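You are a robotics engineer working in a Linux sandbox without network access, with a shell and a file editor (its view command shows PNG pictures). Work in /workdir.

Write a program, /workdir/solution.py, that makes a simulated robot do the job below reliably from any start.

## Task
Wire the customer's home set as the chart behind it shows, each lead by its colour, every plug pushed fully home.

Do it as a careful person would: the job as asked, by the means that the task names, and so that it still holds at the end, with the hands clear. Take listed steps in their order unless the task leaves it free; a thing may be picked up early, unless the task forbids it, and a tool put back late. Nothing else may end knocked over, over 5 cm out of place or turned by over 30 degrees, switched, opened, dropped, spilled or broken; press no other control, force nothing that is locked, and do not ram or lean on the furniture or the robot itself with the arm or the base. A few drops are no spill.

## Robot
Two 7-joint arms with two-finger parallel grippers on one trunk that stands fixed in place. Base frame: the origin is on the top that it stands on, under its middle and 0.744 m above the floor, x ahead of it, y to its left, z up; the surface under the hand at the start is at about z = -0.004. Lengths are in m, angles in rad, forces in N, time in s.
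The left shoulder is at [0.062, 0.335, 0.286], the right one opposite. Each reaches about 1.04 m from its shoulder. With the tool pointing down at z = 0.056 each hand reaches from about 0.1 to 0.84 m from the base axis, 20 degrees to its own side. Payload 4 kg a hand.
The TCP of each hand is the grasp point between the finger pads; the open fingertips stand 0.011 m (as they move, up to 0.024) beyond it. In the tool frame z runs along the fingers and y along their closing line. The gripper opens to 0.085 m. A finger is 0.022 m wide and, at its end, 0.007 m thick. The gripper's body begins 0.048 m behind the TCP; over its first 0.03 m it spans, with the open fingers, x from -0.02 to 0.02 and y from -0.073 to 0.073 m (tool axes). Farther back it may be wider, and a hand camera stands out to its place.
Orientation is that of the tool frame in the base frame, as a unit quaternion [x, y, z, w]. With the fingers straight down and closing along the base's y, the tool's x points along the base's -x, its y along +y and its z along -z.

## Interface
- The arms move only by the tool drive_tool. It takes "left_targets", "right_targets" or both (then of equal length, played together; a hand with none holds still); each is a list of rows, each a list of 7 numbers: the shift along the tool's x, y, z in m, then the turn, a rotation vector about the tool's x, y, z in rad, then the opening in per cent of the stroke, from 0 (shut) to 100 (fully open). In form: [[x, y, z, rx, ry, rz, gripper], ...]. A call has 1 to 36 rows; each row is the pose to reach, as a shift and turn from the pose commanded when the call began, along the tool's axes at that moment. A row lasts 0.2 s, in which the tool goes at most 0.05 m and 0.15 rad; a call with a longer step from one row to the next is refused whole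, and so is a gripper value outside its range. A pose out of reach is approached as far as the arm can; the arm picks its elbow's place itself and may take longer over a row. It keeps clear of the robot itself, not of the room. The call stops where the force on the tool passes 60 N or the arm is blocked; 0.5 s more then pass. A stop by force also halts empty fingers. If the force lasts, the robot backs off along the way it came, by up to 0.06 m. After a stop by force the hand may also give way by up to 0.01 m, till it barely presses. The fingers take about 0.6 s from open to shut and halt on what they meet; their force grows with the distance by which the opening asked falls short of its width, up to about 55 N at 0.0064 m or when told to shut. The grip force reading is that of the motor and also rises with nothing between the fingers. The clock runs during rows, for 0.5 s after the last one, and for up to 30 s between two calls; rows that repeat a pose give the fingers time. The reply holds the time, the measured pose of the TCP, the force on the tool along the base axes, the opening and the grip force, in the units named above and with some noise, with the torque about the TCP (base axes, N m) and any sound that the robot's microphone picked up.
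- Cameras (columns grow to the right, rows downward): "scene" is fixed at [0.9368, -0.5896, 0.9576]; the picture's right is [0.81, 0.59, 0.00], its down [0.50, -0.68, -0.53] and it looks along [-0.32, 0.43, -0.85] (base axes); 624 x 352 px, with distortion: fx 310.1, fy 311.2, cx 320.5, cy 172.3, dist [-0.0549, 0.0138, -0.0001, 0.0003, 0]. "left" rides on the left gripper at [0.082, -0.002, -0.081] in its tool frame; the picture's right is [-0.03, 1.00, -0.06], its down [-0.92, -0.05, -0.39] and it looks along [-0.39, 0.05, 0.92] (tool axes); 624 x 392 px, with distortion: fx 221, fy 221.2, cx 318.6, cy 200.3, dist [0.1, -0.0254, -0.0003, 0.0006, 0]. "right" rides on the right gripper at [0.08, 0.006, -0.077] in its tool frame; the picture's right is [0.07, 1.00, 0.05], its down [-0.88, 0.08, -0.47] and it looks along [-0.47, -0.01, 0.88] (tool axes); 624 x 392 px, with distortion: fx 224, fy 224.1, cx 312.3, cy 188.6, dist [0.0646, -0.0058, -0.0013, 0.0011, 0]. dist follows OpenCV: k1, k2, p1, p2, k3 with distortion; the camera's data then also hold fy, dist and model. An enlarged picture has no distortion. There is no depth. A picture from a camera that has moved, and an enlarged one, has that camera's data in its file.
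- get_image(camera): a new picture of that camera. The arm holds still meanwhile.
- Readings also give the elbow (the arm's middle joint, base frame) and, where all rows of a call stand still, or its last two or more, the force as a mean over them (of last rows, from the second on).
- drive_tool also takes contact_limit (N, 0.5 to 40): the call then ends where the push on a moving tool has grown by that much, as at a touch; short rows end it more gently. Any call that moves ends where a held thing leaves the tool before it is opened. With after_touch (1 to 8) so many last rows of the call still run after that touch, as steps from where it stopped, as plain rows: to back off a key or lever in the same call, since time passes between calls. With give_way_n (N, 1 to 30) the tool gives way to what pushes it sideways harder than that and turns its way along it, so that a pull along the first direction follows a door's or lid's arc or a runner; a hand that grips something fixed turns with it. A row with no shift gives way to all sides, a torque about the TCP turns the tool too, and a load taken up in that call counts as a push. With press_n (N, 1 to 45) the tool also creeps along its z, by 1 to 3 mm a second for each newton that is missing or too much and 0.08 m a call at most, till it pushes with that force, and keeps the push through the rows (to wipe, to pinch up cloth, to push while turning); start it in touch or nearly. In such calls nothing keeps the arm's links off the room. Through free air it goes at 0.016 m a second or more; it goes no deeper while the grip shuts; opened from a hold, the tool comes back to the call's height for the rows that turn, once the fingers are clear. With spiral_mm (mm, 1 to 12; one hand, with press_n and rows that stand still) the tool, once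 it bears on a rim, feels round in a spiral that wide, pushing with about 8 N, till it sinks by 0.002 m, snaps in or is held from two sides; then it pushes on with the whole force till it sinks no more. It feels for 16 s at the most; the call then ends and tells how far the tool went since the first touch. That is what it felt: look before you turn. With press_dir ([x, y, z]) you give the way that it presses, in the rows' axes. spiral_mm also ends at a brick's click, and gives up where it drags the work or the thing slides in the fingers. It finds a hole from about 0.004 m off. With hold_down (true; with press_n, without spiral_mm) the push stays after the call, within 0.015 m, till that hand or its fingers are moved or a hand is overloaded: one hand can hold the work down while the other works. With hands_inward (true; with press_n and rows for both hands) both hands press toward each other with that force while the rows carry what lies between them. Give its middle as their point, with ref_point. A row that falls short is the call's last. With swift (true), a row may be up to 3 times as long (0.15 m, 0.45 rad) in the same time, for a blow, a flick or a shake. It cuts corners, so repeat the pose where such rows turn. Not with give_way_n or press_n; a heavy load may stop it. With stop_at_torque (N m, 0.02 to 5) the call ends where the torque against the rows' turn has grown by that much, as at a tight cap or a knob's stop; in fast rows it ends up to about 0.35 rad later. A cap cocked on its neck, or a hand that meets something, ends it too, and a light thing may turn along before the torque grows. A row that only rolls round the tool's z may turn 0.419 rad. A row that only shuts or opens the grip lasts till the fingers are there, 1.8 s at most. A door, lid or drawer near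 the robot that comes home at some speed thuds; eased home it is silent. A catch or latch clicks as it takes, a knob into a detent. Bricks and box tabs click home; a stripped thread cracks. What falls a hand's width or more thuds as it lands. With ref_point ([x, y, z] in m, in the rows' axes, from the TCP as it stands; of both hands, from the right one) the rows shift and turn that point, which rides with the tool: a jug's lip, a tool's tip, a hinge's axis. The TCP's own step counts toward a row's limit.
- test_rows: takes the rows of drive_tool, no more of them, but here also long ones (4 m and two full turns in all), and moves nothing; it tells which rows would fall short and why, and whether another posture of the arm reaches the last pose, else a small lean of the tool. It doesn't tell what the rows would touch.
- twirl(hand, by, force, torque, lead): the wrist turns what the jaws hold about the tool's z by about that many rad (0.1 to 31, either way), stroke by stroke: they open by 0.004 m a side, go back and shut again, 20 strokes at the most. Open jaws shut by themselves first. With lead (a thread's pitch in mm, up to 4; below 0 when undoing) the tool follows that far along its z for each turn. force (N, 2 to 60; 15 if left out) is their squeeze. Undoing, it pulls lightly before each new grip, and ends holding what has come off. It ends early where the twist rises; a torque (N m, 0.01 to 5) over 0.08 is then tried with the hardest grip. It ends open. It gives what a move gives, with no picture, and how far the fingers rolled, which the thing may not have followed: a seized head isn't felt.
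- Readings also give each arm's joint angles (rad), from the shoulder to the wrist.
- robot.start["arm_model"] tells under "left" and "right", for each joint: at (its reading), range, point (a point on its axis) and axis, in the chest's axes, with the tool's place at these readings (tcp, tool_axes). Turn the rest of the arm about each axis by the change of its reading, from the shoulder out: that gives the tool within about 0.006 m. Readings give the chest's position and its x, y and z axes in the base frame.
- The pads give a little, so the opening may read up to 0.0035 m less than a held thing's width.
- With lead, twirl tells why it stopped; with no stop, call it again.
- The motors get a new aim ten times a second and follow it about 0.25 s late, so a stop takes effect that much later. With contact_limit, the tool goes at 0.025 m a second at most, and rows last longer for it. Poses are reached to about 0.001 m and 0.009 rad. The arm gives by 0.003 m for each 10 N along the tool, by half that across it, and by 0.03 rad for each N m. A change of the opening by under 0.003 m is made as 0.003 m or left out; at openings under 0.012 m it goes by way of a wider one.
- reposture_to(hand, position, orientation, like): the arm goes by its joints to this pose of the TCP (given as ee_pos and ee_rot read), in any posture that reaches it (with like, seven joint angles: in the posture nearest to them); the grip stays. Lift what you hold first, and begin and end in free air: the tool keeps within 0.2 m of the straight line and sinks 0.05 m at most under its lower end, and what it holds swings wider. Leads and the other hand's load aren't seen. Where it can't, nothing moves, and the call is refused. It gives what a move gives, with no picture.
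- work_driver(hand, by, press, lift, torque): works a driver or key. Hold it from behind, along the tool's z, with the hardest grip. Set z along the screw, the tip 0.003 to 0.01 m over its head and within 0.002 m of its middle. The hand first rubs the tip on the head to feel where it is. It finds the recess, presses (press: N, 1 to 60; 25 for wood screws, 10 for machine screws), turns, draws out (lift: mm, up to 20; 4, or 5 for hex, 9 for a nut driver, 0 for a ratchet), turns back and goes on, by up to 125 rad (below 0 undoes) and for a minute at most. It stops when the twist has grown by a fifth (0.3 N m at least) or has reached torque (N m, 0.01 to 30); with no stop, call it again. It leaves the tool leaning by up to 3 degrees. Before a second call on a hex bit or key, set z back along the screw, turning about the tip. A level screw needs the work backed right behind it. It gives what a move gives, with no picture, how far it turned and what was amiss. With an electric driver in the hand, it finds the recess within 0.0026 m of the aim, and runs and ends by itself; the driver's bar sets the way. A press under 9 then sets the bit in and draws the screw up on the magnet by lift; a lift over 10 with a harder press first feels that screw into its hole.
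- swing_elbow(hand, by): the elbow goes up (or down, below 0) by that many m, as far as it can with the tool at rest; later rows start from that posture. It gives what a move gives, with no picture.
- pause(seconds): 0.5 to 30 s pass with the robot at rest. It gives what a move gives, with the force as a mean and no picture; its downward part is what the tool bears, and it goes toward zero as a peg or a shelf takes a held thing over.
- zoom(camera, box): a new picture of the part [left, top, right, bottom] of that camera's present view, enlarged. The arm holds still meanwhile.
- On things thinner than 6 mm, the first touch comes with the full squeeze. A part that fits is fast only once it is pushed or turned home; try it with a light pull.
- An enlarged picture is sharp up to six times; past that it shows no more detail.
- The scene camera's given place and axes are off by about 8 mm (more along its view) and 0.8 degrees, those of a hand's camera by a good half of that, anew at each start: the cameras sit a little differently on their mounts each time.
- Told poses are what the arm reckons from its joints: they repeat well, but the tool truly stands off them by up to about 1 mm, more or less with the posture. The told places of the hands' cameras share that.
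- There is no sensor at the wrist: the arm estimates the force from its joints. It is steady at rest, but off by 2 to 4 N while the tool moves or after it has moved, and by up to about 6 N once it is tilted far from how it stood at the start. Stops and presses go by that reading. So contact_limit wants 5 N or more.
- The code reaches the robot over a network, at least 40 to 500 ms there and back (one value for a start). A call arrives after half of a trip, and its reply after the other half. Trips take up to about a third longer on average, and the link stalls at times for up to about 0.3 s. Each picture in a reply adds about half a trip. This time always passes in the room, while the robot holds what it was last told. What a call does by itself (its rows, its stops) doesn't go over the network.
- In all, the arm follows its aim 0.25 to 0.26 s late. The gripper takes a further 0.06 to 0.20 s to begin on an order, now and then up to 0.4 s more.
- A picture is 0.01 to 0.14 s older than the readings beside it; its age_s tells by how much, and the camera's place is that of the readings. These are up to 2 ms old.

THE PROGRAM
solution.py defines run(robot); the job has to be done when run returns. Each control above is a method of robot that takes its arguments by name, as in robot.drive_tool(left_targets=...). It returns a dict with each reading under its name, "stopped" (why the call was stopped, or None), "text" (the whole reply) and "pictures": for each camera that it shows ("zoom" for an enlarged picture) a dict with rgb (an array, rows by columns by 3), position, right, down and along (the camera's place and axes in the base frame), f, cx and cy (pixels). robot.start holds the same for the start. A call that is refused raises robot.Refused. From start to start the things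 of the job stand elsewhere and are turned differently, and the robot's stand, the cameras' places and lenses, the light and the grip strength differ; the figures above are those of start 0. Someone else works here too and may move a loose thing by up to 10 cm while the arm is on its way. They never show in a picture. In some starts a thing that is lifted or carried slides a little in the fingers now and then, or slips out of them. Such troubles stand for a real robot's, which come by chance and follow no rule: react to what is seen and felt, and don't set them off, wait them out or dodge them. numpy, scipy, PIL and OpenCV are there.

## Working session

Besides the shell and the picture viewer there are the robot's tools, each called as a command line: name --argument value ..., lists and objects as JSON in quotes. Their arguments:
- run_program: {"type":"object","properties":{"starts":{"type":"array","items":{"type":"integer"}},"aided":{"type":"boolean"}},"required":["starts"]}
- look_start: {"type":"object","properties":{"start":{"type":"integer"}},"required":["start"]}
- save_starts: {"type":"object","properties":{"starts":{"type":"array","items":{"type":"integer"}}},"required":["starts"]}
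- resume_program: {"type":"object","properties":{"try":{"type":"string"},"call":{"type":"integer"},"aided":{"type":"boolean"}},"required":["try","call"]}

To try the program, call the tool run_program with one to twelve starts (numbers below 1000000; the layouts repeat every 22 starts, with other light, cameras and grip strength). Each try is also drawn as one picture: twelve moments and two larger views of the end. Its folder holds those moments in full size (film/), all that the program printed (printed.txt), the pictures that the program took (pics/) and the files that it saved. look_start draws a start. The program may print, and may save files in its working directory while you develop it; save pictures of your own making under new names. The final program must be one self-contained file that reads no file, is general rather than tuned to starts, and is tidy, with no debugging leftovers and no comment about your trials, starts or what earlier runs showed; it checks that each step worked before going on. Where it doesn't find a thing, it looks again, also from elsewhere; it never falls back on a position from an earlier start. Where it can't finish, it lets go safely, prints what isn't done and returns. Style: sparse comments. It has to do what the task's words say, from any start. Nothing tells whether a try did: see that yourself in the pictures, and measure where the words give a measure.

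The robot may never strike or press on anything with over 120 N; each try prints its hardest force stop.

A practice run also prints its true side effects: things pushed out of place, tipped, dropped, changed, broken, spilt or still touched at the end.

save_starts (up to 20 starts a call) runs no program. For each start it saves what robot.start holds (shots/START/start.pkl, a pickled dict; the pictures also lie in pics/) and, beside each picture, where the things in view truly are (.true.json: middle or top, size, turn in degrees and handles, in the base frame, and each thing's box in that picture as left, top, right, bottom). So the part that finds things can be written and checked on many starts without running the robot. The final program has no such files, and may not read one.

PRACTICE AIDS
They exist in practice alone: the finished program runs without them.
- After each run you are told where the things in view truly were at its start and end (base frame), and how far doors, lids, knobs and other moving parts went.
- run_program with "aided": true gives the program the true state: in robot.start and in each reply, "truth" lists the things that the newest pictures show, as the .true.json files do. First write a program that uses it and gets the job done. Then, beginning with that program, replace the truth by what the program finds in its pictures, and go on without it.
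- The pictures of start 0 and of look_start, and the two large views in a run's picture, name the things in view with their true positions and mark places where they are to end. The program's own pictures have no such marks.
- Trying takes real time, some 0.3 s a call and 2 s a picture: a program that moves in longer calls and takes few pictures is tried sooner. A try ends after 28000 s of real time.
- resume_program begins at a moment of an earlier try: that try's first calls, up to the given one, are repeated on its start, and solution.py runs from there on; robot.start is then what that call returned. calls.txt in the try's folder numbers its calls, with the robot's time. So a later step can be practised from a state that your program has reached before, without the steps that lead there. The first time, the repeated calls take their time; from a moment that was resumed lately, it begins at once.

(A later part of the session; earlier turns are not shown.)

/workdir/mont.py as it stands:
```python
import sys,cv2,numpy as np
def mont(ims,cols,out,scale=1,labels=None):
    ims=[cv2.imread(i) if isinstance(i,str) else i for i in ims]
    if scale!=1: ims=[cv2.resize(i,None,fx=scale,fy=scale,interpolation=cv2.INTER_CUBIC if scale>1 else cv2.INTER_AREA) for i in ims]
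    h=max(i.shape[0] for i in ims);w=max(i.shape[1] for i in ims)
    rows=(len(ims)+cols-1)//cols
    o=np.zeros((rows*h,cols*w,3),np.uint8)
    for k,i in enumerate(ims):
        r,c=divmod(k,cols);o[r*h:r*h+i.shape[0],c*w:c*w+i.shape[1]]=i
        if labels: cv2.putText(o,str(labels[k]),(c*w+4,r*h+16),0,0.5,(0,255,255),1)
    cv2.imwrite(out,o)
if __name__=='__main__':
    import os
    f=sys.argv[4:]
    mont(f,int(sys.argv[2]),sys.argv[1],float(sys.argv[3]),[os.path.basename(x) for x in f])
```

```bash
cd /workdir && cat src/h_plan.py; sed -n 1,290p src/i_job.py
```

```text
# The order of the moves. Places are (distance from the devices, distance along the row).

HALF_LEAD, HANDY = 0.195, 0.065
AWKWARD, READY, PLUGGED = range(3)
BEAM = 120


def hindrance(ends, mates, plugged, places):
    """How much the leads from these ends bar the fingers from plugs at these places."""
    angles = np.linspace(-0.14, 1.82, 15)
    half = (mates - ends) / 2
    bulge = 0.9 * np.sqrt(np.maximum(HALF_LEAD ** 2 - (half ** 2).sum(1), 0.002))
    out = ends[:, :1] + half[:, :1] * (1 - np.cos(angles)) + bulge[:, None] * np.sin(angles)
    along = ends[:, 1:] + half[:, 1:] * (1 - np.cos(angles))
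    tall = over(np.where(plugged, 0.6, 0.2)[:, None], angles, 0.3)[..., None]
    apart = np.hypot(out[..., None] - places[:, 0], along[..., None] - places[:, 1])
    return ((0.6 + 2.4 * tall) * over(0.018 + 0.01 * tall, apart, 0.024)).max(1)


class Agenda:
    """Orders the moves so that no lead gets twisted, pulled taut or laid over a loose plug."""

    def __init__(self, bench, plugs, ready):
        sockets = bench.sockets
        self.homes = np.array([bench.local(bench.seated(s).middle)[:2] for s in sockets])
        self.places = np.array([bench.local(plugs.get(s, bench.seated(s)).middle)[:2] for s in sockets])
        self.states = np.array([READY if s in ready else AWKWARD if s in plugs else PLUGGED for s in sockets])
        self.mates = np.array([j for s in sockets for j, t in enumerate(sockets) if t.colour == s.colour and t is not s])
        self.middle = -bench.origin[1] / bench.along[1]

    def one_arm(self, a, b):
        return (np.minimum(a, b) > self.middle - OVERLAP) | (np.maximum(a, b) < self.middle + OVERLAP)

    def harm(self, places, states, i, goals, plugging):
        """What taking plug i to each of these places costs."""
        mate = self.mates[i]
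        others = (self.mates != i) & (self.mates != mate)
        loose = places[others & (states < PLUGGED)]
        costs = hindrance(goals, places[mate], plugging, loose) @ (1 + over(loose[:, 0], 0.14, 0.06))
        costs += ~plugging * hindrance(places[others], places[self.mates[others]],
                                       states[others] == PLUGGED, goals).sum(0)
        span = goals - places[mate]
        costs += 4 * over(0.02, span[:, 1] * np.sign(i - mate), 0.04)
        costs += 30 * np.maximum(np.hypot(*span.T) - 0.24, 0)
        costs += 4 * np.maximum(np.abs(span[:, 1]) - 0.13, 0) * (1 - plugging + (states[mate] < PLUGGED))
        crossed = (self.homes[:, 1] - goals[:, 1:]) * (self.homes[:, 1] - places[i, 1]) < 0
        return costs + 0.2 * (crossed & (states == PLUGGED)).sum(1)

    def moves(self, places, states):
        """Each move from a layout: its cost, its plug, and the layout that it leaves."""
        waiting = 0.2 * over(places[:, 0], 0.17, 0.1).sum() + 0.02 * (states != states[self.mates]).sum()
        for i in np.flatnonzero(states < PLUGGED):
            here, home = places[i, 1], self.homes[i, 1]
            lanes = np.arange(min(here, home) - 0.06, max(here, home) + 0.061, 0.02)
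            goals = np.vstack([self.homes[i], np.c_[np.full(len(lanes), HANDY), lanes]])
            plugging = np.arange(len(goals)) == 0
            costs = self.harm(places, states, i, goals, plugging) + waiting + 1
            for k in np.flatnonzero(np.where(plugging, states[i] == READY, self.one_arm(goals[:, 1], here))):
                moved, changed = places.copy(), states.copy()
                moved[i], changed[i] = goals[k], PLUGGED if plugging[k] else self.one_arm(goals[k, 1], home)
                yield costs[k], i, moved, changed

    def first_move(self, reluctance):
        """Beam search to the end of the job; returns a socket's number, a place, and whether to plug in."""
        beam = [(0.0, self.places, self.states, ())]
        while beam[0][2].min() < PLUGGED and len(beam[0][3]) < 24:
            options = [option for option in beam if option[2].min() == PLUGGED]
            for spent, places, states, plan in beam:
                for cost, i, moved, changed in self.moves(places, states):
                    move = (i, moved[i], changed[i] == PLUGGED)
                    options.append((spent + cost + (0 if plan else reluctance(*move)), moved, changed, (*plan, move)))
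            spent, places, states = (np.array([option[k] for option in options]) for k in range(3))
            left = (1.3 * (PLUGGED - states) + 6 * np.abs(places - self.homes)[..., 1]).sum(1)
            kinds = np.c_[states, places[..., 1].argsort(1), np.searchsorted(self.homes[:, 1], places[..., 1])]
            order = np.argsort(spent + left)
            beam = [options[k] for k in order[np.sort(np.unique(kinds[order], axis=0, return_index=True)[1])[:BEAM]]]
        self.plan, self.cost = beam[0][3], beam[0][0]  # dev
        return beam[0][3][0]


# The job

LOOKOUTS = ((0.44, 0, 0.49, 0, 0.25), (0.4, 0.03, 0.48, -0.7, 0.2), (0.48, 0.05, 0.47, -1.35, 0.15),
            (0.58, 0.02, 0.45, -1.0, 0.25), (0.57, 0, 0.45, 0, 0.2), (0.58, -0.02, 0.45, 1.0, 0.25),
            (0.5, -0.04, 0.47, 1.4, 0.15))
HOVER, LEAD_IN, CATCH = 0.062, 0.018, 0.0043
ROUNDS = 45


class Job:
    def __init__(self, robot):
        self.readings = dict(robot.start)
        self.arms = [Arm(robot, name, self.readings) for name in ("left", "right")]
        self.wall = self.bench = self.floor = self.agenda = None
        self.loose, self.setbacks = {}, []
        self.tries = dict.fromkeys(COLOURS, 0)
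        self.chance = np.random.default_rng(0)

    # Getting about

    def rest_pose(self, arm, out=0.2, z=0.3):
        along = (0.42 * arm.side - self.wall.point(out, 0, 0)[1]) / self.wall.along[1]
        return hand_pose(self.wall.point(out, along, z), 0, 0.3)

    def route(self, arm, pose):
        """Takes the empty hand to a pose: straight if it can, else high over the devices."""
        bench, opening = self.bench, max(arm.opening, float(arm.read("grip_width")))
        if bench.clears(steps([arm.pose, pose], 0.3), opening).all():
            with contextlib.suppress(OutOfReach):
                return arm.travel(pose)
        ends = [bench.local(end[:3]) for end in (arm.pose, pose)]
        arm.travel(*(hand_pose(bench.point(min(out, 0.03), along, 0.23), 0, 0.25) for out, along, _ in ends), pose)

    def rest(self, arm):
        if np.linalg.norm(arm.pose - self.rest_pose(arm)) > 0.05:
            self.route(arm, self.rest_pose(arm))

    def go(self, arm, pose):
        self.rest(self.arms[arm is self.arms[0]])
        self.route(arm, pose)

    def nearer_arm(self, point):
        return self.arms[int(point[1] < 0)]

    def vantage(self, arm, point, spread=(np.zeros(3),)):
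        """Poses near a point, as far out and as upright as the arm easily manages."""
        arm.opening = 0.085
        for back, tilt in itertools.product(np.arange(0, 0.2, 0.015), (0.1, 0.2, 0.3, 0.42)):
            poses = [hand_pose(point - back * self.wall.normal + shift, self.wall.heading, tilt) for shift in spread]
            if arm.slack(poses).min() > 0.004 and self.bench.clears(poses, arm.opening).all():
                return poses
        raise OutOfReach(f"the {arm.name} arm cannot look there")

    def ease_up(self, arm, pose):
        """Raises the hand gently, shedding a lead that has caught on a finger."""
        for shake in (0.02, -0.04, 0.05, -0.06):
            with contextlib.suppress(Trouble):
                return arm.travel(pose, pace=0.5, contact_limit=7)
            if not self.readings["stopped"]:
                return
            note("caught", force=arm.read("force"))
            across = level(arm.pose[5] + np.pi / 2)
            aside = np.copysign(shake, arm.read("force") @ across if shake > 0 else -arm.read("force") @ across)
            slack = shifted(arm.pose, aside / 2 * across - 0.2 * self.bench.local(arm.pose[:3])[2] * UP)
            if self.bench.clears([slack], arm.opening)[0]:
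                with contextlib.suppress(Trouble):
                    arm.travel(slack, pace=0.3, contact_limit=7)
        raise Trouble(f"the {arm.name} hand is caught")

    def let_go(self, arm):
        if arm.opening == 0:
            arm.grip(max(float(arm.read("grip_width")) + 0.007, 0.012))
        height = self.bench.local(arm.pose[:3])[2]
        if height < 0.08:
            self.ease_up(arm, shifted(arm.pose, (0.095 - height) * UP))

    def withdraw(self, arm):
        self.let_go(arm)
        _, along, height = self.bench.local(arm.pose[:3])
        if height < 0.2:
            self.ease_up(arm, *self.vantage(arm, self.bench.point(0.08, max(along, -0.05), 0.22)))

    # Finding things

    def orient(self):
        """Looks about from above the partition to calibrate the cameras and find the set."""
        arms, lanes, views = self.arms, (0.15, -0.37), ([], [])
        move_both(arms, [hand_pose([*a.pose[:2], max(0.425, a.pose[2])], a.pose[5]) for a in arms])
        move_both(arms, [hand_pose([*a.pose[:2], 0.5], a.pose[5], tilt, 0.0) for a, tilt in zip(arms, (0.35, 0.21))])
        for arm, lane in zip(arms, lanes):
            pose = hand_pose([0.44, lane, 0.49], 0, 0.25)
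            arm.reposture(pose, arm.postures(pose[None])[0][0, 7])
        for sway in (0, -0.05, 0.05):
            for x, y, z, heading, tilt in LOOKOUTS:
                move_both(arms, [hand_pose([x, lane + y + sway, z], heading, tilt, 0.0) for lane in lanes])
                for arm, seen in zip(arms, views):
                    seen.append(arm.look())
            with contextlib.suppress(Trouble):
                (arms[0].mount, left), (arms[1].mount, right) = map(calibrate, views)
                cloud = np.vstack([left, right])
                self.wall = arms[0].wall = arms[1].wall = Wall(cloud, views[0] + views[1])
                self.bench = Bench(self.wall, cloud)
                break
        else:
            raise Trouble("the set and its chart were not found")
        move_both(arms, [hand_pose([0.52, 0.42 * arm.side, 0.5], 0, 0.25) for arm in arms])
        for arm in arms:
            arm.travel(self.rest_pose(arm, 0.13, 0.47), self.rest_pose(arm))
        return views[0] + views[1]

    def map_sockets(self):
        bench, sightings = self.bench, {arm: [] for arm in self.arms}
        for offset, height in ((0, 0.115), (0.028, 0.1), (0.014, 0.13)):
            for arm in self.arms:
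                for along in np.arange(-0.04 - offset, bench.length + 0.09 + 3 * offset, 0.056)[::-arm.side]:
                    face = bench.point(0, along, SOCKET_HEIGHT)
                    if arm.serves(face, 0.05):
                        with contextlib.suppress(OutOfReach):
                            self.go(arm, *self.vantage(arm, bench.point(0.085, along, height)))
                            view = arm.look(face, 0.24)
                            sightings[arm] += [(view, *blob) for blob in socket_blobs(view, face, bench.heading)]
            sockets = locate_sockets(sum(sightings.values(), []), bench)
            if sorted(s.shape for s in sockets) == sorted(2 * [kind.socket for kind in KINDS.values()]):
                break
        else:
            raise Trouble(f"found {len(sockets)} sockets, which do not match the leads")
        bench.align(sockets)
        for arm, socket in itertools.product(self.arms, sockets):
            if arm.serves(socket.centre):
                places = [on_level(view.eye, place, socket.centre[2]) for view, _, place in sightings[arm]]
                places = [place for place in places if np.linalg.norm(place - socket.centre) < 0.004]
                arm.sockets[socket] = np.median(places or [socket.centre], 0)

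    def read_wiring(self, views):
        bench = self.bench
        for heading in (1.2, -1.2, 0):
            with contextlib.suppress(Trouble):
                return read_chart(views, self.wall, bench.sockets)
            for along in np.linspace(0, bench.length, 6):
                pose = hand_pose(bench.point(-0.04, along, 0.36), heading, 0.2, 0.0)
                self.go(self.nearer_arm(pose), pose)
                views.append(self.nearer_arm(pose).look())
        return read_chart(views, self.wall, bench.sockets)

    def open_sockets(self, colour=None):
        return [s for s in self.bench.sockets if not s.filled and colour in (None, s.colour)]

    def doubt(self, plug):
        return sum(colour == plug.colour and np.linalg.norm(place - plug.middle) < 0.015
                   for colour, place in self.setbacks)

    def survey(self):
        """Finds a loose plug for each open socket; a lead's left end belongs in its left socket."""
        bench, views = self.bench, []
        out, aside = self.chance.uniform((0.06, -0.04), (0.11, 0.04))
        first = min(self.arms, key=lambda arm: arm.pose[2])
        for along in aside + np.linspace(0.02, bench.length, 4)[::-first.side]:
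            arm = self.nearer_arm(bench.point(out, along))
            self.go(arm, *self.vantage(arm, bench.point(out, along, 0.24)))
            views.append(arm.look(bench.point(0.14, along), 0.5))
        self.floor, self.loose = Floor(bench, views), {}
        colours = [colour for colour in COLOURS if self.open_sockets(colour)]
        plugs = distinct([plug for view in views for colour in colours for plug in find_plugs(view, bench, colour)])
        for plug in plugs:
            plug.score -= 0.07 * self.doubt(plug)
        for colour in colours:
            sockets = self.open_sockets(colour)
            ends = [plug for plug in distinct(plugs) if plug.colour == colour][:len(sockets)]
            known = ends + [plug for plug in bench.plugged() if plug.colour == colour]
            if len(known) == 1:
                run = [spot for spot in self.floor.cable(known[0]) if 0.15 < spot[2] < 0.5]
                ends += [bench.lying(colour, *spot[:2]) for spot in sorted(run, key=lambda spot: -spot[2])[:1]]
            left = sum(level(plug.heading + np.pi / 2) for plug in ends) + 0.5 * bench.along
            self.loose.update(zip(sockets, sorted(ends, key=lambda plug: plug.place([0.1, 0, 0]) @ left)))

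    def close_views(self, arm, spot):
        """Looks at a spot on the table from three sides."""
        bench, views = self.bench, []
        out, along, _ = bench.local(spot)
        spread = [-0.045 * bench.along, 0.045 * bench.along, 0.04 * bench.normal]
        for pose in self.vantage(arm, bench.point(max(out - 0.08, 0.01), max(along, -0.05), 0.11), spread):
            self.go(arm, pose)
            views.append(arm.look(spot, 0.2))
        return views

    def inspect(self, plug, views):
        """The plug's exact pose in close views."""
        guesses = [plug, plug.flipped()] + find_plugs(views[2], self.bench, plug.colour)
        guesses = [g for g in guesses if np.linalg.norm(g.middle - plug.middle) < (0.012 if plug.score else 0.05)]
        plug = max((fit_plug(guess, views, self.bench, ANYHOW) for guess in guesses), key=lambda plug: plug.score)
        if plug.score < LEAST_SCORE:
            raise Trouble("it is not where it seemed to be")
        note("fitted", plug=plug)
        plug.settle(self.bench.table, np.mean([view.eye for view in views], 0))
        return plug

    def seat(self, arm, socket, gap=0.0):
        """The plug as it sits `gap` short of home, by this arm's own sight of the socket."""
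        centre = arm.sockets[socket] + gap * self.bench.normal
        return Plug(socket.colour, np.r_[centre, self.bench.heading, 0, 0, np.median(self.bench.sizes)])

    def check(self, arm, socket):
        """Looks whether a socket holds its plug, and how far short of home."""
        seat = self.seat(arm, socket)
        self.go(arm, *self.vantage(arm, seat.place([0.045, self.chance.uniform(-0.01, 0.01), 0.08])))
        view = arm.look(seat.middle, 0.12)
        seen = max((fit_plug(self.seat(arm, socket, gap), [view], self.bench, GUIDED, 0.002) for gap in (0, CATCH)),
                   key=lambda plug: plug.score)
        socket.gap, aside, _ = (seen.state[:3] - seat.state[:3]) @ seat.axes
        socket.filled = seen.score > LEAST_SCORE and abs(aside) < 0.002
        socket.home = socket.home and socket.filled and socket.gap < 0.0022
        note("seated", score=seen.score, off=np.r_[socket.gap, aside], plug=seen, socket=self.bench.sockets.index(socket))

    # Planning

    def can_insert(self, arm, grasps, socket):
        if socket not in arm.sockets:
            return np.zeros(len(grasps), bool)
        before, home = ([g.hand_for(self.seat(arm, socket, gap)) for g in grasps] for gap in (LEAD_IN, 0))
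        return (arm.slack(before) > 0) & self.bench.clears(home)

    def handiness(self, arm, plugs, socket):
        """How well an arm gets at these plugs: under 1 not at all, over 4 to plug them straight in."""
        def poses(tilt, askew=False):
            bearings = [np.arctan2(*(p.middle - arm.shoulder)[1::-1]) if askew else p.heading for p in plugs]
            return [hand_pose(p.place([0.02, 0, 0.02]) - 0.02 * tilt * level(bearing), bearing, tilt)
                    for p, bearing in zip(plugs, bearings)]

        trials = [poses(0), poses(0.13), poses(0.25), poses(0.5), poses(0.55, True)]
        slack = np.array([arm.slack(trial) for trial in trials])
        direct = ((slack[:3] > 0) & [self.bench.clears(trial, 0.022) for trial in trials[:3]]).any(0)
        direct &= [abs(plug.heading) < WIDEST_TURN and socket in arm.sockets for plug in plugs]
        worth = (slack[2:] > 0).sum(0) + 4.2 * direct + slack[1].clip(-0.1)
        return np.where([arm.serves(plug.middle) for plug in plugs], worth, -9)

    def choose(self):
        """The next move: the socket whose plug it is, the arm, the plug's next place, and whether it goes in."""
        sockets = self.bench.sockets
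        handiness = {socket: np.array([self.handiness(arm, [plug], socket)[0] for arm in self.arms])
                     for socket, plug in self.loose.items()}
        unwilling = {s: 0.7 * self.doubt(plug) + 0.5 * max(0.8 - plug.score, 0) for s, plug in self.loose.items()}
        self.agenda = Agenda(self.bench, self.loose, [s for s in self.loose if handiness[s].max() > 4])
        number, place, plugging = self.agenda.first_move(
            lambda i, _, plugging: unwilling[sockets[i]] + 0.25 * self.tries[sockets[i].colour] * (not plugging))
        socket = sockets[number]
        serves = np.array([arm.serves(self.bench.point(*place)) for arm in self.arms])
        worth = handiness[socket] + 5 * serves * (handiness[socket] > 1.5)
        worth += self.chance.uniform(0, 2 * self.doubt(self.loose[socket]), 2)
        return socket, self.arms[np.argmax(worth)], place, plugging

    def plan_grasp(self, arm, plug, spot, views, socket=None):
        """The best grasp within reach near a spot; a square one only if it can go on to the socket."""
        others = [other for other in [*self.loose.values(), *self.bench.plugged()]
                  if np.linalg.norm(other.middle - plug.middle) > (0.01 if other.score else 0.03)]
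        relief = Relief(self.bench, spot, plug, views, others)
        note("inspected", plug=plug, others=others, table=self.bench.table, spot=spot)
        doubt = self.doubt(plug) + self.tries[plug.colour] // 4
        sites = [*cable_sites(relief, spot), *(plug_sites(plug) if np.allclose(spot, plug.tail) else ())]
        grasps = list(possible_grasps(plug, sites, relief, lambda: self.chance.uniform(0, 0.8 * min(doubt, 3))))
        grasps = ([g for g in grasps if g.square and socket]
                  + [replace(g, square=False, cost=g.cost + 1.5 / (1 + doubt)) for g in grasps])
        grasps.sort(key=lambda grasp: grasp.cost)
        for first in range(0, len(grasps), 80):
            batch = grasps[first:first + 80]
            slack = arm.slack([grasp.pose for grasp in batch])
            for i in np.argsort([grasp.cost for grasp in batch] - 50 * slack.clip(0, 0.005)):
                grasp = batch[i]
                if (slack[i] > 0 and self.bench.clears([grasp.pose], grasp.opening)[0]
                        and arm.spans(grasp.pose, shifted(grasp.pose, HOVER * UP))
                        and (not grasp.square or self.can_insert(arm, [grasp], socket)[0])):
                    return grasp
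        raise OutOfReach("the fingers cannot get at it")

    def plan_haul(self, plug):
        """An arm and a grasp on the nearest free stretch of the cable of a plug that cannot be taken itself."""
        run = [spot for spot in self.floor.cable(plug) if spot[2] > 0.03]
        if not run:
            raise Trouble("its cable was not found")
        stand_ins = [self.bench.lying(plug.colour, point, heading) for point, heading, _ in run]
        reach = np.array([self.handiness(arm, stand_ins, None) for arm in self.arms])
        costs = [distance for *_, distance in run] + 0.4 * self.floor.crowding(stand_ins)
        costs += np.interp(reach.max(0), (0, 1, 2), (2, 0.12, 0))
        costs += self.chance.uniform(0, 0.05 * self.doubt(plug), len(run))
        best = np.argmin(costs)
        arm, spot = self.arms[np.argmax(reach[:, best])], run[best][0]
        note("haul", spot=spot, distance=run[best][2])
        return arm, self.plan_grasp(arm, plug, spot, self.close_views(arm, spot))

    def resting_pose(self, arm, grasp, socket, place):
        """The hand's pose for laying a plug down near a place, free and handy for plugging in."""
```

```bash
cd /workdir && sed -n 290,540p src/i_job.py; cat devlog.py rv.py
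```

```text
        """The hand's pose for laying a plug down near a place, free and handy for plugging in."""
        bench, plug, agenda = self.bench, grasp.plug, self.agenda
        number, along = bench.sockets.index(socket), bench.local(grasp.tip)[1]
        trail = np.linalg.norm((plug.middle - grasp.tip)[:2])
        lanes = np.arange(min(along, place[1]) - 0.1 - trail, max(along, place[1]) + 0.1 + trail, 0.015)
        spots = grid(bench.point(0, 0), bench.normal, np.arange(0.04, 0.15, 0.015), bench.along, lanes).reshape(-1, 3)
        poses, goals, costs = [], [], []
        for share, tilt in itertools.product((0, 0.5, 0.9), (0.1, 0.22, 0.4)):
            heading = np.clip(grasp.pose[5] + share * wrap(bench.heading - plug.heading), -WIDEST_TURN, WIDEST_TURN)
            held = replace(grasp, pose=hand_pose(np.zeros(3), heading, tilt, bench.heading))
            laid = grasp.plug_at(held.pose)
            height = 0.001 + np.clip(held.tip[2] - laid.lowest, 0.012 * tilt, 0.012)
            for spot in spots:
                behind = (plug.middle - spot) * (1 - UP)
                if trail < 0.065:
                    goals.append(bench.lying(plug.colour, spot + laid.middle - held.tip, laid.heading))
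                else:
                    dragged = spot + unit(behind) * min(np.linalg.norm(behind), trail)
                    goals.append(bench.lying(plug.colour, dragged, np.arctan2(-behind[1], -behind[0])))
                poses.append(shifted(held.pose, spot + height * UP - held.tip))
                taut = np.linalg.norm(bench.local(spot)[:2] - agenda.places[agenda.mates[number]]) + trail - 0.33
                costs.append(0.3 * np.hypot(*laid.state[4:6]) + 30 * max(taut, 0)
                             + 0.8 * (1 - np.cos(goals[-1].heading - bench.heading))
                             + 2 * over(0.025, np.linalg.norm(goals[-1].middle - plug.middle), 0.02))
        poses, places = np.array(poses), np.array([bench.local(goal.middle)[:2] for goal in goals])
        costs += 10 * self.floor.crowding(goals) + np.abs(places - place) @ [10, 6]
        costs += agenda.harm(agenda.places, agenda.states, number, places, np.zeros(len(places), bool))
        costs += self.chance.uniform(0, 0.1 * self.tries[plug.colour], len(costs))
        costs += 9 * ~bench.holds(np.array([goal.middle for goal in goals]))
        for batch in np.array_split(np.argsort(costs), len(costs) // 250 + 1):
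            batch = batch[arm.serves(poses[batch].T) & bench.clears(poses[batch], grasp.opening)
                          & (arm.slack(poses[batch]) > 0.001)]
            if len(batch):
                handiness = np.max([self.handiness(a, [goals[i] for i in batch], socket) for a in self.arms], 0)
                best = batch[np.argmin(costs[batch] - 0.3 * handiness)]
                note("goal", goal=goals[best])
                return poses[best]
        raise OutOfReach("there is no better place for it")

    # Handling

    def take(self, arm, grasp, onward, push=None):
        """Closes the fingers on a plug, once a last look shows it still in its place."""
        plug = grasp.plug
        arm.opening = grasp.opening + 0.02
        self.go(arm, shifted(grasp.pose, HOVER * UP))
        arm.get_ready(grasp.pose, onward, push=push)
        view = arm.look(plug.middle, 0.13)
        again = fit_plug(plug, [view], self.bench, LYING, 0.002)
        shift = np.linalg.norm((again.middle - plug.middle)[:2])
        note("hover", score=again.score, shift=(again.middle - plug.middle) @ plug.axes)
        if view.hand_mask()[plug.mask(view)].mean() < 0.4 and (again.score < 0.8 * LEAST_SCORE or shift > 0.0025):
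            raise Trouble("it has moved")
        arm.opening = grasp.opening
        if not arm.move(shifted(grasp.pose, 0.018 * UP), pace=0.3, contact_limit=7):
            arm.move(grasp.pose, pace=0.06, contact_limit=6)
        if self.readings["stopped"]:
            note("touch", short=arm.pose[2] - grasp.pose[2])
            if arm.pose[2] - grasp.pose[2] > 0.004:
                raise Trouble("the fingers met something")
        width = arm.grip(0)
        note("grip", width=width, wanted=grasp.width, off=arm.pose - grasp.pose)
        if width < 0.001 or grasp.square and abs(width + 0.0002 - grasp.width) > 0.0013:
            raise Trouble(f"the fingers closed to {width:.4f} m")
        if grasp.square:
            across = axes_of(arm.pose)[:, 1]
            plug.state[3], plug.state[5] = np.arctan2(across[0], -across[1]), -across[2]
            plug.state[:3] += across * (across @ (arm.pose[:3] - plug.state[:3]))
            if plug.kind.socket != "round":
                self.bench.rescale((width + 0.0002) / grasp.width)
        grasp.pose, grasp.width = arm.pose, width

    def aloft(self, grasp, pose):
        """The pose above this one at which the plug is over the others and clear of the devices."""
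        out = self.bench.local(grasp.plug_at(pose).state[:3])[0]
        back = np.clip(LEAD_IN - out, 0, LEAD_IN) * self.bench.normal
        return shifted(pose, back + (0.08 - self.bench.local(pose[:3])[2]) * UP)

    def carry(self, arm, grasp, goal):
        if arm.move(self.aloft(grasp, grasp.pose), pace=0.3, contact_limit=12):
            raise Trouble("its lead is caught")
        arm.travel(self.aloft(grasp, goal), pace=0.5, contact_limit=12)
        if arm.read("grip_width") < min(grasp.width, 0.012) / 2:
            raise Trouble("it slipped from the fingers")
        arm.get_ready(goal)
        arm.move(goal, pace=0.12, contact_limit=8)

    def put_down(self, arm, grasp):
        out, _, height = self.bench.local(grasp.plug_at(arm.pose).state[:3])
        down = shifted(arm.pose, (0.007 - height) * UP)
        for pose in (shifted(down, max(least - out, 0) * self.bench.normal) for least in (0.04, LEAD_IN)):
            if arm.follow(arm.joints[None], pose)[1][0] > ARM_MARGIN:
                arm.move(pose, pace=0.12, contact_limit=7)
                break

    def press(self, arm, grasp, socket):
        """Pushes the held plug harder and harder until it snaps in; tells whether it entered."""
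        normal, aim = self.bench.normal, grasp.hand_for(self.seat(arm, socket, CATCH))
        outside = grasp.plug.kind.nose[0] - 0.0022
        phase = np.linspace(0, 2 * np.pi, 17)[:, None]
        rocking = np.c_[np.zeros((17, 3)), 0.012 * np.sin(2 * phase) * self.bench.along + 0.012 * np.sin(phase) * UP]

        def push(force, rock=False):
            nonlocal aim
            held = grasp.plug_at(arm.pose)
            held.state[3:6] = self.bench.heading, 0, 0
            wanted = grasp.hand_for(held) - arm.give(force * normal)
            path = steps([arm.pose, arm.pose + wanted - aim], 0.06)
            roomy = over(arm.room(arm.joints[None])[0], 1.5 * ARM_MARGIN, ARM_MARGIN)
            stopped = arm.drive(path + (list(path[-1] + roomy * rocking) if rock else 2 * path[-1:]))
            aim = arm.pose if stopped else wanted
            gap = (grasp.plug_at(arm.pose).state[:3] - arm.sockets[socket]) @ normal
            note("push", gap=gap, force=arm.read("force") @ normal, snapped=arm.snapped, asked=force)
            return gap

        arm.snapped = False
        if arm.move(aim, pace=0.05):
            aim = arm.pose
        for force in (10, 16, 22, 28, 36, 46):
            gap = push(force, rock=force > 30)
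            if arm.snapped or gap < -0.0015 or force > 10 and gap > outside:
                break
        if arm.snapped:
            push(np.clip(force, 16, 28))
        push(0)
        socket.home = arm.snapped
        return arm.snapped or gap < outside

    def insert(self, arm, grasp, socket):
        if self.readings["stopped"] or abs(arm.read("grip_width") - grasp.width) > 0.001:
            raise Trouble("it did not get to the socket")
        arm.look(grasp.plug_at(arm.pose).place([0.006, 0, 0]), 0.1)  # dev
        note("before", plug=grasp.plug_at(arm.pose), socket=arm.sockets[socket])
        for rise in (0, 0.0012, -0.0012, 0.0024, -0.0024):
            trial = replace(grasp, pose=shifted(grasp.pose, rise * UP))
            arm.move(trial.hand_for(self.seat(arm, socket, LEAD_IN - 0.003)), pace=0.1)
            if self.press(arm, trial, socket):
                return
        raise Trouble("it does not enter the socket")

    def attempt(self, socket, arm, place, plugging):
        """Plugs a plug in, or lays it where that can be done later."""
        plug, grasp = self.loose[socket], None
        note("attempt", arm=arm.name, plug=plug, socket=self.bench.sockets.index(socket), free=plugging, place=place, plan=self.agenda.plan)
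        if self.doubt(plug) % 3 < 2:
            views = self.close_views(arm, plug.place([0.03, 0, 0]))
            plug = self.inspect(plug, views)
            with contextlib.suppress(OutOfReach):
                grasp = self.plan_grasp(arm, plug, plug.tail, views, socket if plugging else None)
        if grasp is None:
            arm, grasp = self.plan_haul(plug)
        goal = None if grasp.square else self.resting_pose(arm, grasp, socket, place)
        note("grasp", grasp=grasp, pose=goal)
        self.take(arm, grasp, self.aloft(grasp, grasp.pose))
        try:
            self.carry(arm, grasp, grasp.hand_for(self.seat(arm, socket, LEAD_IN)) if grasp.square else goal)
            if grasp.square:
                self.insert(arm, grasp, socket)
                socket.filled = True
        except Trouble:
            self.put_down(arm, grasp)
            raise
        finally:
            self.let_go(arm)
            if grasp.square:
                self.check(arm, socket)

    def push_home(self, socket):
        """Takes a plug that stands proud of its socket in a deep grip and pushes it again."""
        arm = self.nearer_arm(socket.centre)
        note("again", socket=self.bench.sockets.index(socket))
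        socket.pushes += 1
        plug = self.seat(arm, socket, socket.gap)
        grasps = []
        for tilt, behind in itertools.product((0.08, 0.15, 0.21, 0.26), (0.018, 0.022)):
            pose = hand_pose(plug.place([behind - 0.016 * tilt, 0, 0.016]), plug.heading, tilt)
            grasps.append(Grasp(pose, plug, plug.kind.body[1], plug.kind.body[1] + 0.006, True))
        grasp = grasps[np.argmax(self.can_insert(arm, grasps, socket))]
        try:
            self.take(arm, grasp, grasp.hand_for(self.seat(arm, socket)), push=self.bench.normal)
            self.press(arm, grasp, socket)
        finally:
            self.let_go(arm)
            self.check(arm, socket)
        socket.home |= socket.filled and socket.gap < 0.0015

    def step(self):
        """Does the next thing; tells whether all is done."""
        for arm in self.arms:
            self.withdraw(arm)
        sockets = self.bench.sockets
        proud = [s for s in sockets if s.filled and not s.home and s.pushes < 4]
        if proud:
            self.push_home(proud[0])
        elif self.open_sockets():
            self.survey()
            note("survey", plugs=list(self.loose.values()), numbers=[sockets.index(s) for s in self.loose], missing=len(self.open_sockets()) - sum(p.score > 0 for p in self.loose.values()), filled=[s.filled for s in sockets])
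            if self.loose:
                socket, *move = self.choose()
                try:
                    self.attempt(socket, *move)
                except Trouble:
                    self.setbacks.append((socket.colour, self.loose[socket].middle))
                    raise
                finally:
                    self.tries[socket.colour] = 0 if socket.filled else self.tries[socket.colour] + 1
        else:
            note("final")
            for socket in sockets:
                self.check(self.nearer_arm(socket.centre), socket)
            return all(socket.home or socket.filled and socket.pushes >= 4 for socket in sockets)
        return False

    def wire(self):
        views = self.orient()
        self.map_sockets()
        for socket, colour in zip(self.bench.sockets, self.read_wiring(views)):
            socket.colour = colour
        note("mapped", bench=self.bench, wall=self.wall, mounts={a.name: a.mount for a in self.arms}, sockets={a.name: list(a.sockets.values()) for a in self.arms})
        for _ in range(ROUNDS):
            try:
                if self.step():
                    break
            except Exception as trouble:
                note("trouble", why=str(trouble), error=trouble)


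def run(robot):
    job = Job(robot)
    try:
        job.wire()
    except Trouble as trouble:
        print(f"The set is not wired: {trouble}.")
    if job.bench:
        for arm in job.arms:
            with contextlib.suppress(Trouble, robot.Refused):
                job.withdraw(arm)
                job.rest(arm)
        for number, socket in enumerate(job.bench.sockets, 1):
            if not socket.home:
                print(f"Not done: the {socket.colour} plug is not home in socket {number}.")


# ---- development wrapper
import pickle, traceback, time as _time
np.set_printoptions(precision=4, suppress=True, linewidth=200)
cv2.setNumThreads(1)
def _plain(v):
    if isinstance(v, (list, tuple)): return [_plain(x) for x in v]
    if isinstance(v, dict): return {k: _plain(x) for k, x in v.items()}
    if isinstance(v, (Plug, Grasp, Bench, Wall, Socket)): return {'__c': type(v).__name__, **_plain(vars(v))}
    if isinstance(v, Exception): return '' if isinstance(v, Trouble) else repr(v) + str([(f.name, f.lineno) for f in traceback.extract_tb(v.__traceback__)[1:]])
    return v
def note(what, **kw):
    pickle.dump(('note', what, dict(_plain(kw), cpu=_time.process_time())), _Rec.f); _Rec.f.flush()
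class _Rec:
    def __init__(s, r):
        s.r = r; s.start = r.start; s.Refused = r.Refused; _Rec.f = open('log.pkl', 'wb'); s.n = 0; s.truth = None
        s.save('start', {}, r.start)
    def save(s, name, kw, rep):
        rep = dict(rep, n=s.n); rep['pictures'] = {k: dict(p, rgb=cv2.imencode('.jpg', p['rgb'], [cv2.IMWRITE_JPEG_QUALITY, 95, cv2.IMWRITE_JPEG_SAMPLING_FACTOR, cv2.IMWRITE_JPEG_SAMPLING_FACTOR_444])[1].tobytes()) for k, p in rep.get('pictures', {}).items()}
        pickle.dump((name, kw, rep), s.f); s.f.flush(); s.truth = rep.get('truth')
    def __getattr__(s, name):
        def call(**kw):
            s.n += 1
            try: rep = getattr(s.r, name)(**kw)
            except s.Refused as e:
                s.save(name, kw, {'refused': str(e)}); raise
            s.save(name, kw, rep); return rep
        return call
_run = run
def run(robot):
    try: _run(_Rec(robot))
    except Exception as e: print('CRASH', repr(e), [(f.name, f.lineno) for f in traceback.extract_tb(e.__traceback__)[1:]])
# run viewer: load(dir) -> R with .views (each has .n, .truth), .notes, .bench ; attempts
import core,lg,numpy as np,sys,warnings,cv2
from core import *
from sv import seg,draw,BGR
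from mont import mont
warnings.simplefilter('ignore'); np.set_printoptions(precision=3,suppress=True,linewidth=220); core.note=lambda *a,**k:None
def obj(v):
    if isinstance(v,list): return [obj(x) for x in v]
        d={k:obj(x) for k,x in v.items() if k!='__c'}
        if '__c' not in v: return d
        c=getattr(core,v['__c']); o=c.__new__(c); o.__dict__.update(d); return o
    return v
class Run:
    def __init__(s,name):
        s.name=name; s.L=lg.read('runs/'+name); s.ev=[]; st=s.L[0][2]; s.views=[]; s.bench=None
        for n,kw,r in s.L:
            if n=='note':
                r=obj(r); r['n']=st.get('n'); r['st']=st; s.ev.append((kw,r))
                if kw=='mapped': s.bench=r['bench']; s.wall=r['wall']; s.mounts=r['mounts']; s.map=r
            elif n=='zoom' and 'refused' not in r:
                h=kw['camera']; v=View(r['pictures']['zoom'],np.zeros(6),Arm(None,h,st).pose,st[h+'_grip_width']); v.arm=h; v.truth=r.get('truth'); v.n=r['n']; v.st=st
                s.views.append(v); s.ev.append(('view',v))
            elif 'refused' not in r: st=r; s.ev.append(('call',dict(r,kw=kw,name=n)))
        if s.bench:
            for v in s.views: v.remount(s.mounts[v.arm])
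        s.att=[]; cur=None; pend=[]
        for w,r in s.ev:
            if w in('survey','again','final'):
                cur={w:r,'n':r['n'],'over':pend[-4:],'views':[],'push':[],'calls':[],'ev':[]}
                if s.att and w=='survey': s.att[-1]['views']=s.att[-1]['views'][:-4]
                s.att.append(cur)
            elif w=='view':
                pend.append(r)
                if cur: cur['views'].append(r)
            elif cur and w=='call': cur['calls'].append(r)
            elif cur and w=='push': cur['push'].append(r)
            elif cur: cur[w]=r; r['view']=pend[-1]
            if cur: cur['ev'].append((w,r))
    def loc(s,p): return '(%d,%d|%d)'%(*(1000*np.array(s.bench.local(p.middle)[:2])),np.degrees(wrap(p.heading-s.bench.heading)))
    def plain(s,i):
        a=s.att[i]; P=a['push']
        return 'attempt' in a and 'trouble' not in a and 'caught' not in a and P and P[-1]['snapped'] and sum(r['asked']==0 for r in P)==1 and len(P)<=6 and a['seated']['off'][0]<0.0016 and a['seated']['score']>0.5 and not any('leant' in c['text'] for c in a['calls'])
    def short(s,i):
        a=s.att[i]; return '%s%d:%d'%(a['attempt']['plug'].colour[:3],a['attempt']['socket'],[r['asked'] for r in a['push'] if r['snapped']][0])
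    def line(s,i):
        a=s.att[i]; mm=lambda v:','.join('%.1f'%x for x in np.atleast_1d(1000*v))
        t='%d n%d'%(i,a['n'])+(' miss%d'%a['survey']['missing'] if a.get('survey',{}).get('missing') else '')
        if 'again' in a: t+=' AGAIN %d'%a['again']['socket']
        if 'attempt' in a: r=a['attempt']; t+=' %s %s%s s%.1f>%d%s'%(r['arm'][0],r['plug'].colour,s.loc(r['plug']),r['plug'].score,r['socket'],'' if r['free'] else '!%d'%(1000*r.get('place',[0,0])[1]))
        if 'inspected' in a: p=a['inspected']['plug']; t+=' i%.1f z%d'%(p.score,round(1000*s.bench.local(p.middle)[2]))
        if 'grasp' in a: g=a['grasp']['grasp']; t+=' %s c%.1f t%.2f'%('SQ' if g.square else 'st%d'%(g.width*1000)+s.loc(a.get('goal',a['grasp'])['goal']),g.cost,np.hypot(*g.pose[3:5]))
        if 'haul' in a: t+=' HAUL%d(%d,%d)'%(1000*a['haul']['distance'],*(1000*np.array(s.bench.local(a['haul']['spot'])[:2])))
        if 'caught' in a: t+=' CAUGHT%s'%a['caught']['force']
        if 'hover' in a and (a['hover']['score']<0.5 or np.abs(a['hover']['shift'][:2]).max()>0.0015): t+=' h%.2f[%s]'%(a['hover']['score'],mm(a['hover']['shift'][:2]))
        if 'touch' in a: t+=' touch'+mm(a['touch']['short'])
        if 'grip' in a: t+=' w'+mm(a['grip']['width'])
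        for w,r in a['ev']:
            if w=='inhand': t+=' ih%.2f[%s]'%(r['score'],mm(r['off']))
        if a['push']: t+=' P '+' '.join('%s/%d%s'%(mm(r['gap']),r['force'],'*'*r['snapped']) for r in a['push'] if r.get('asked',1))
        if 'final' in a: S=[r for w,r in a['ev'] if w=='seated']; t+=' FINAL min%.2f gap%s'%(min(r['score'] for r in S),mm(np.percentile([r['off'][0] for r in S],[0,100]))) if S else ' FINAL'
        elif 'seated' in a: t+=' seat%.1f[%s]'%(a['seated']['score'],mm(a['seated']['off']))
        if any('leant' in c['text'] for c in a['calls']): t+=' LEANT'
        if 'trouble' in a: t+=' !! '+a['trouble']['why'][:60]+a['trouble'].get('error','')
        return t
def calls(R,a,b):
    for w,r in R.ev:
        if w=='call' and a<=r['n']<=b:
            h=r['kw'].get('hand') or ('left' if 'left_targets' in r['kw'] else 'right'); A=Arm(None,h,r)
            print(r['n'],r['name'][:5],h[0],r['clock'],np.round(A.pose,4),r[h+'_force'],r[h+'_grip_width'],np.round(r[h+'_joint angles'],1),str(lg.extra(r))[:110])
if __name__=='__main__':
    import glob
    for n in [x for a in sys.argv[1:] if a[0]!='-' for x in sorted(glob.glob('runs/'+(a if '_' in a else a+'_*')),key=lambda x:int(x.split('start')[1]))]:
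        R=Run(n[5:]); print('==',n[5:],'L%d'%(int(n.split('start')[1])%22),'cpu',[round(r['cpu']) for w,r in R.ev if w not in('view','call')][-1:],'t',[r['clock'] for w,r in R.ev if w=='call'][-1:],' '.join(R.short(i) for i in range(len(R.att)) if R.plain(i)),open(n+'/printed.txt').read().replace('Not done: the','ND').replace('plug is not home in socket','').replace('\n',' ')[:300])
        seen={}
        for i,a in enumerate(R.att):
            if R.plain(i): continue
            if '-t' in sys.argv and not ({'trouble','haul','caught','final','again'}&set(a) or a['push']): continue
            key=('attempt' in a and a['attempt']['socket'],a.get('trouble',{}).get('why',i)); seen[key]=seen.get(key,0)+1
            if seen[key]<=2: print(R.line(i))
        print('   n',len(R.att),{k:v for k,v in seen.items() if v>2})
```

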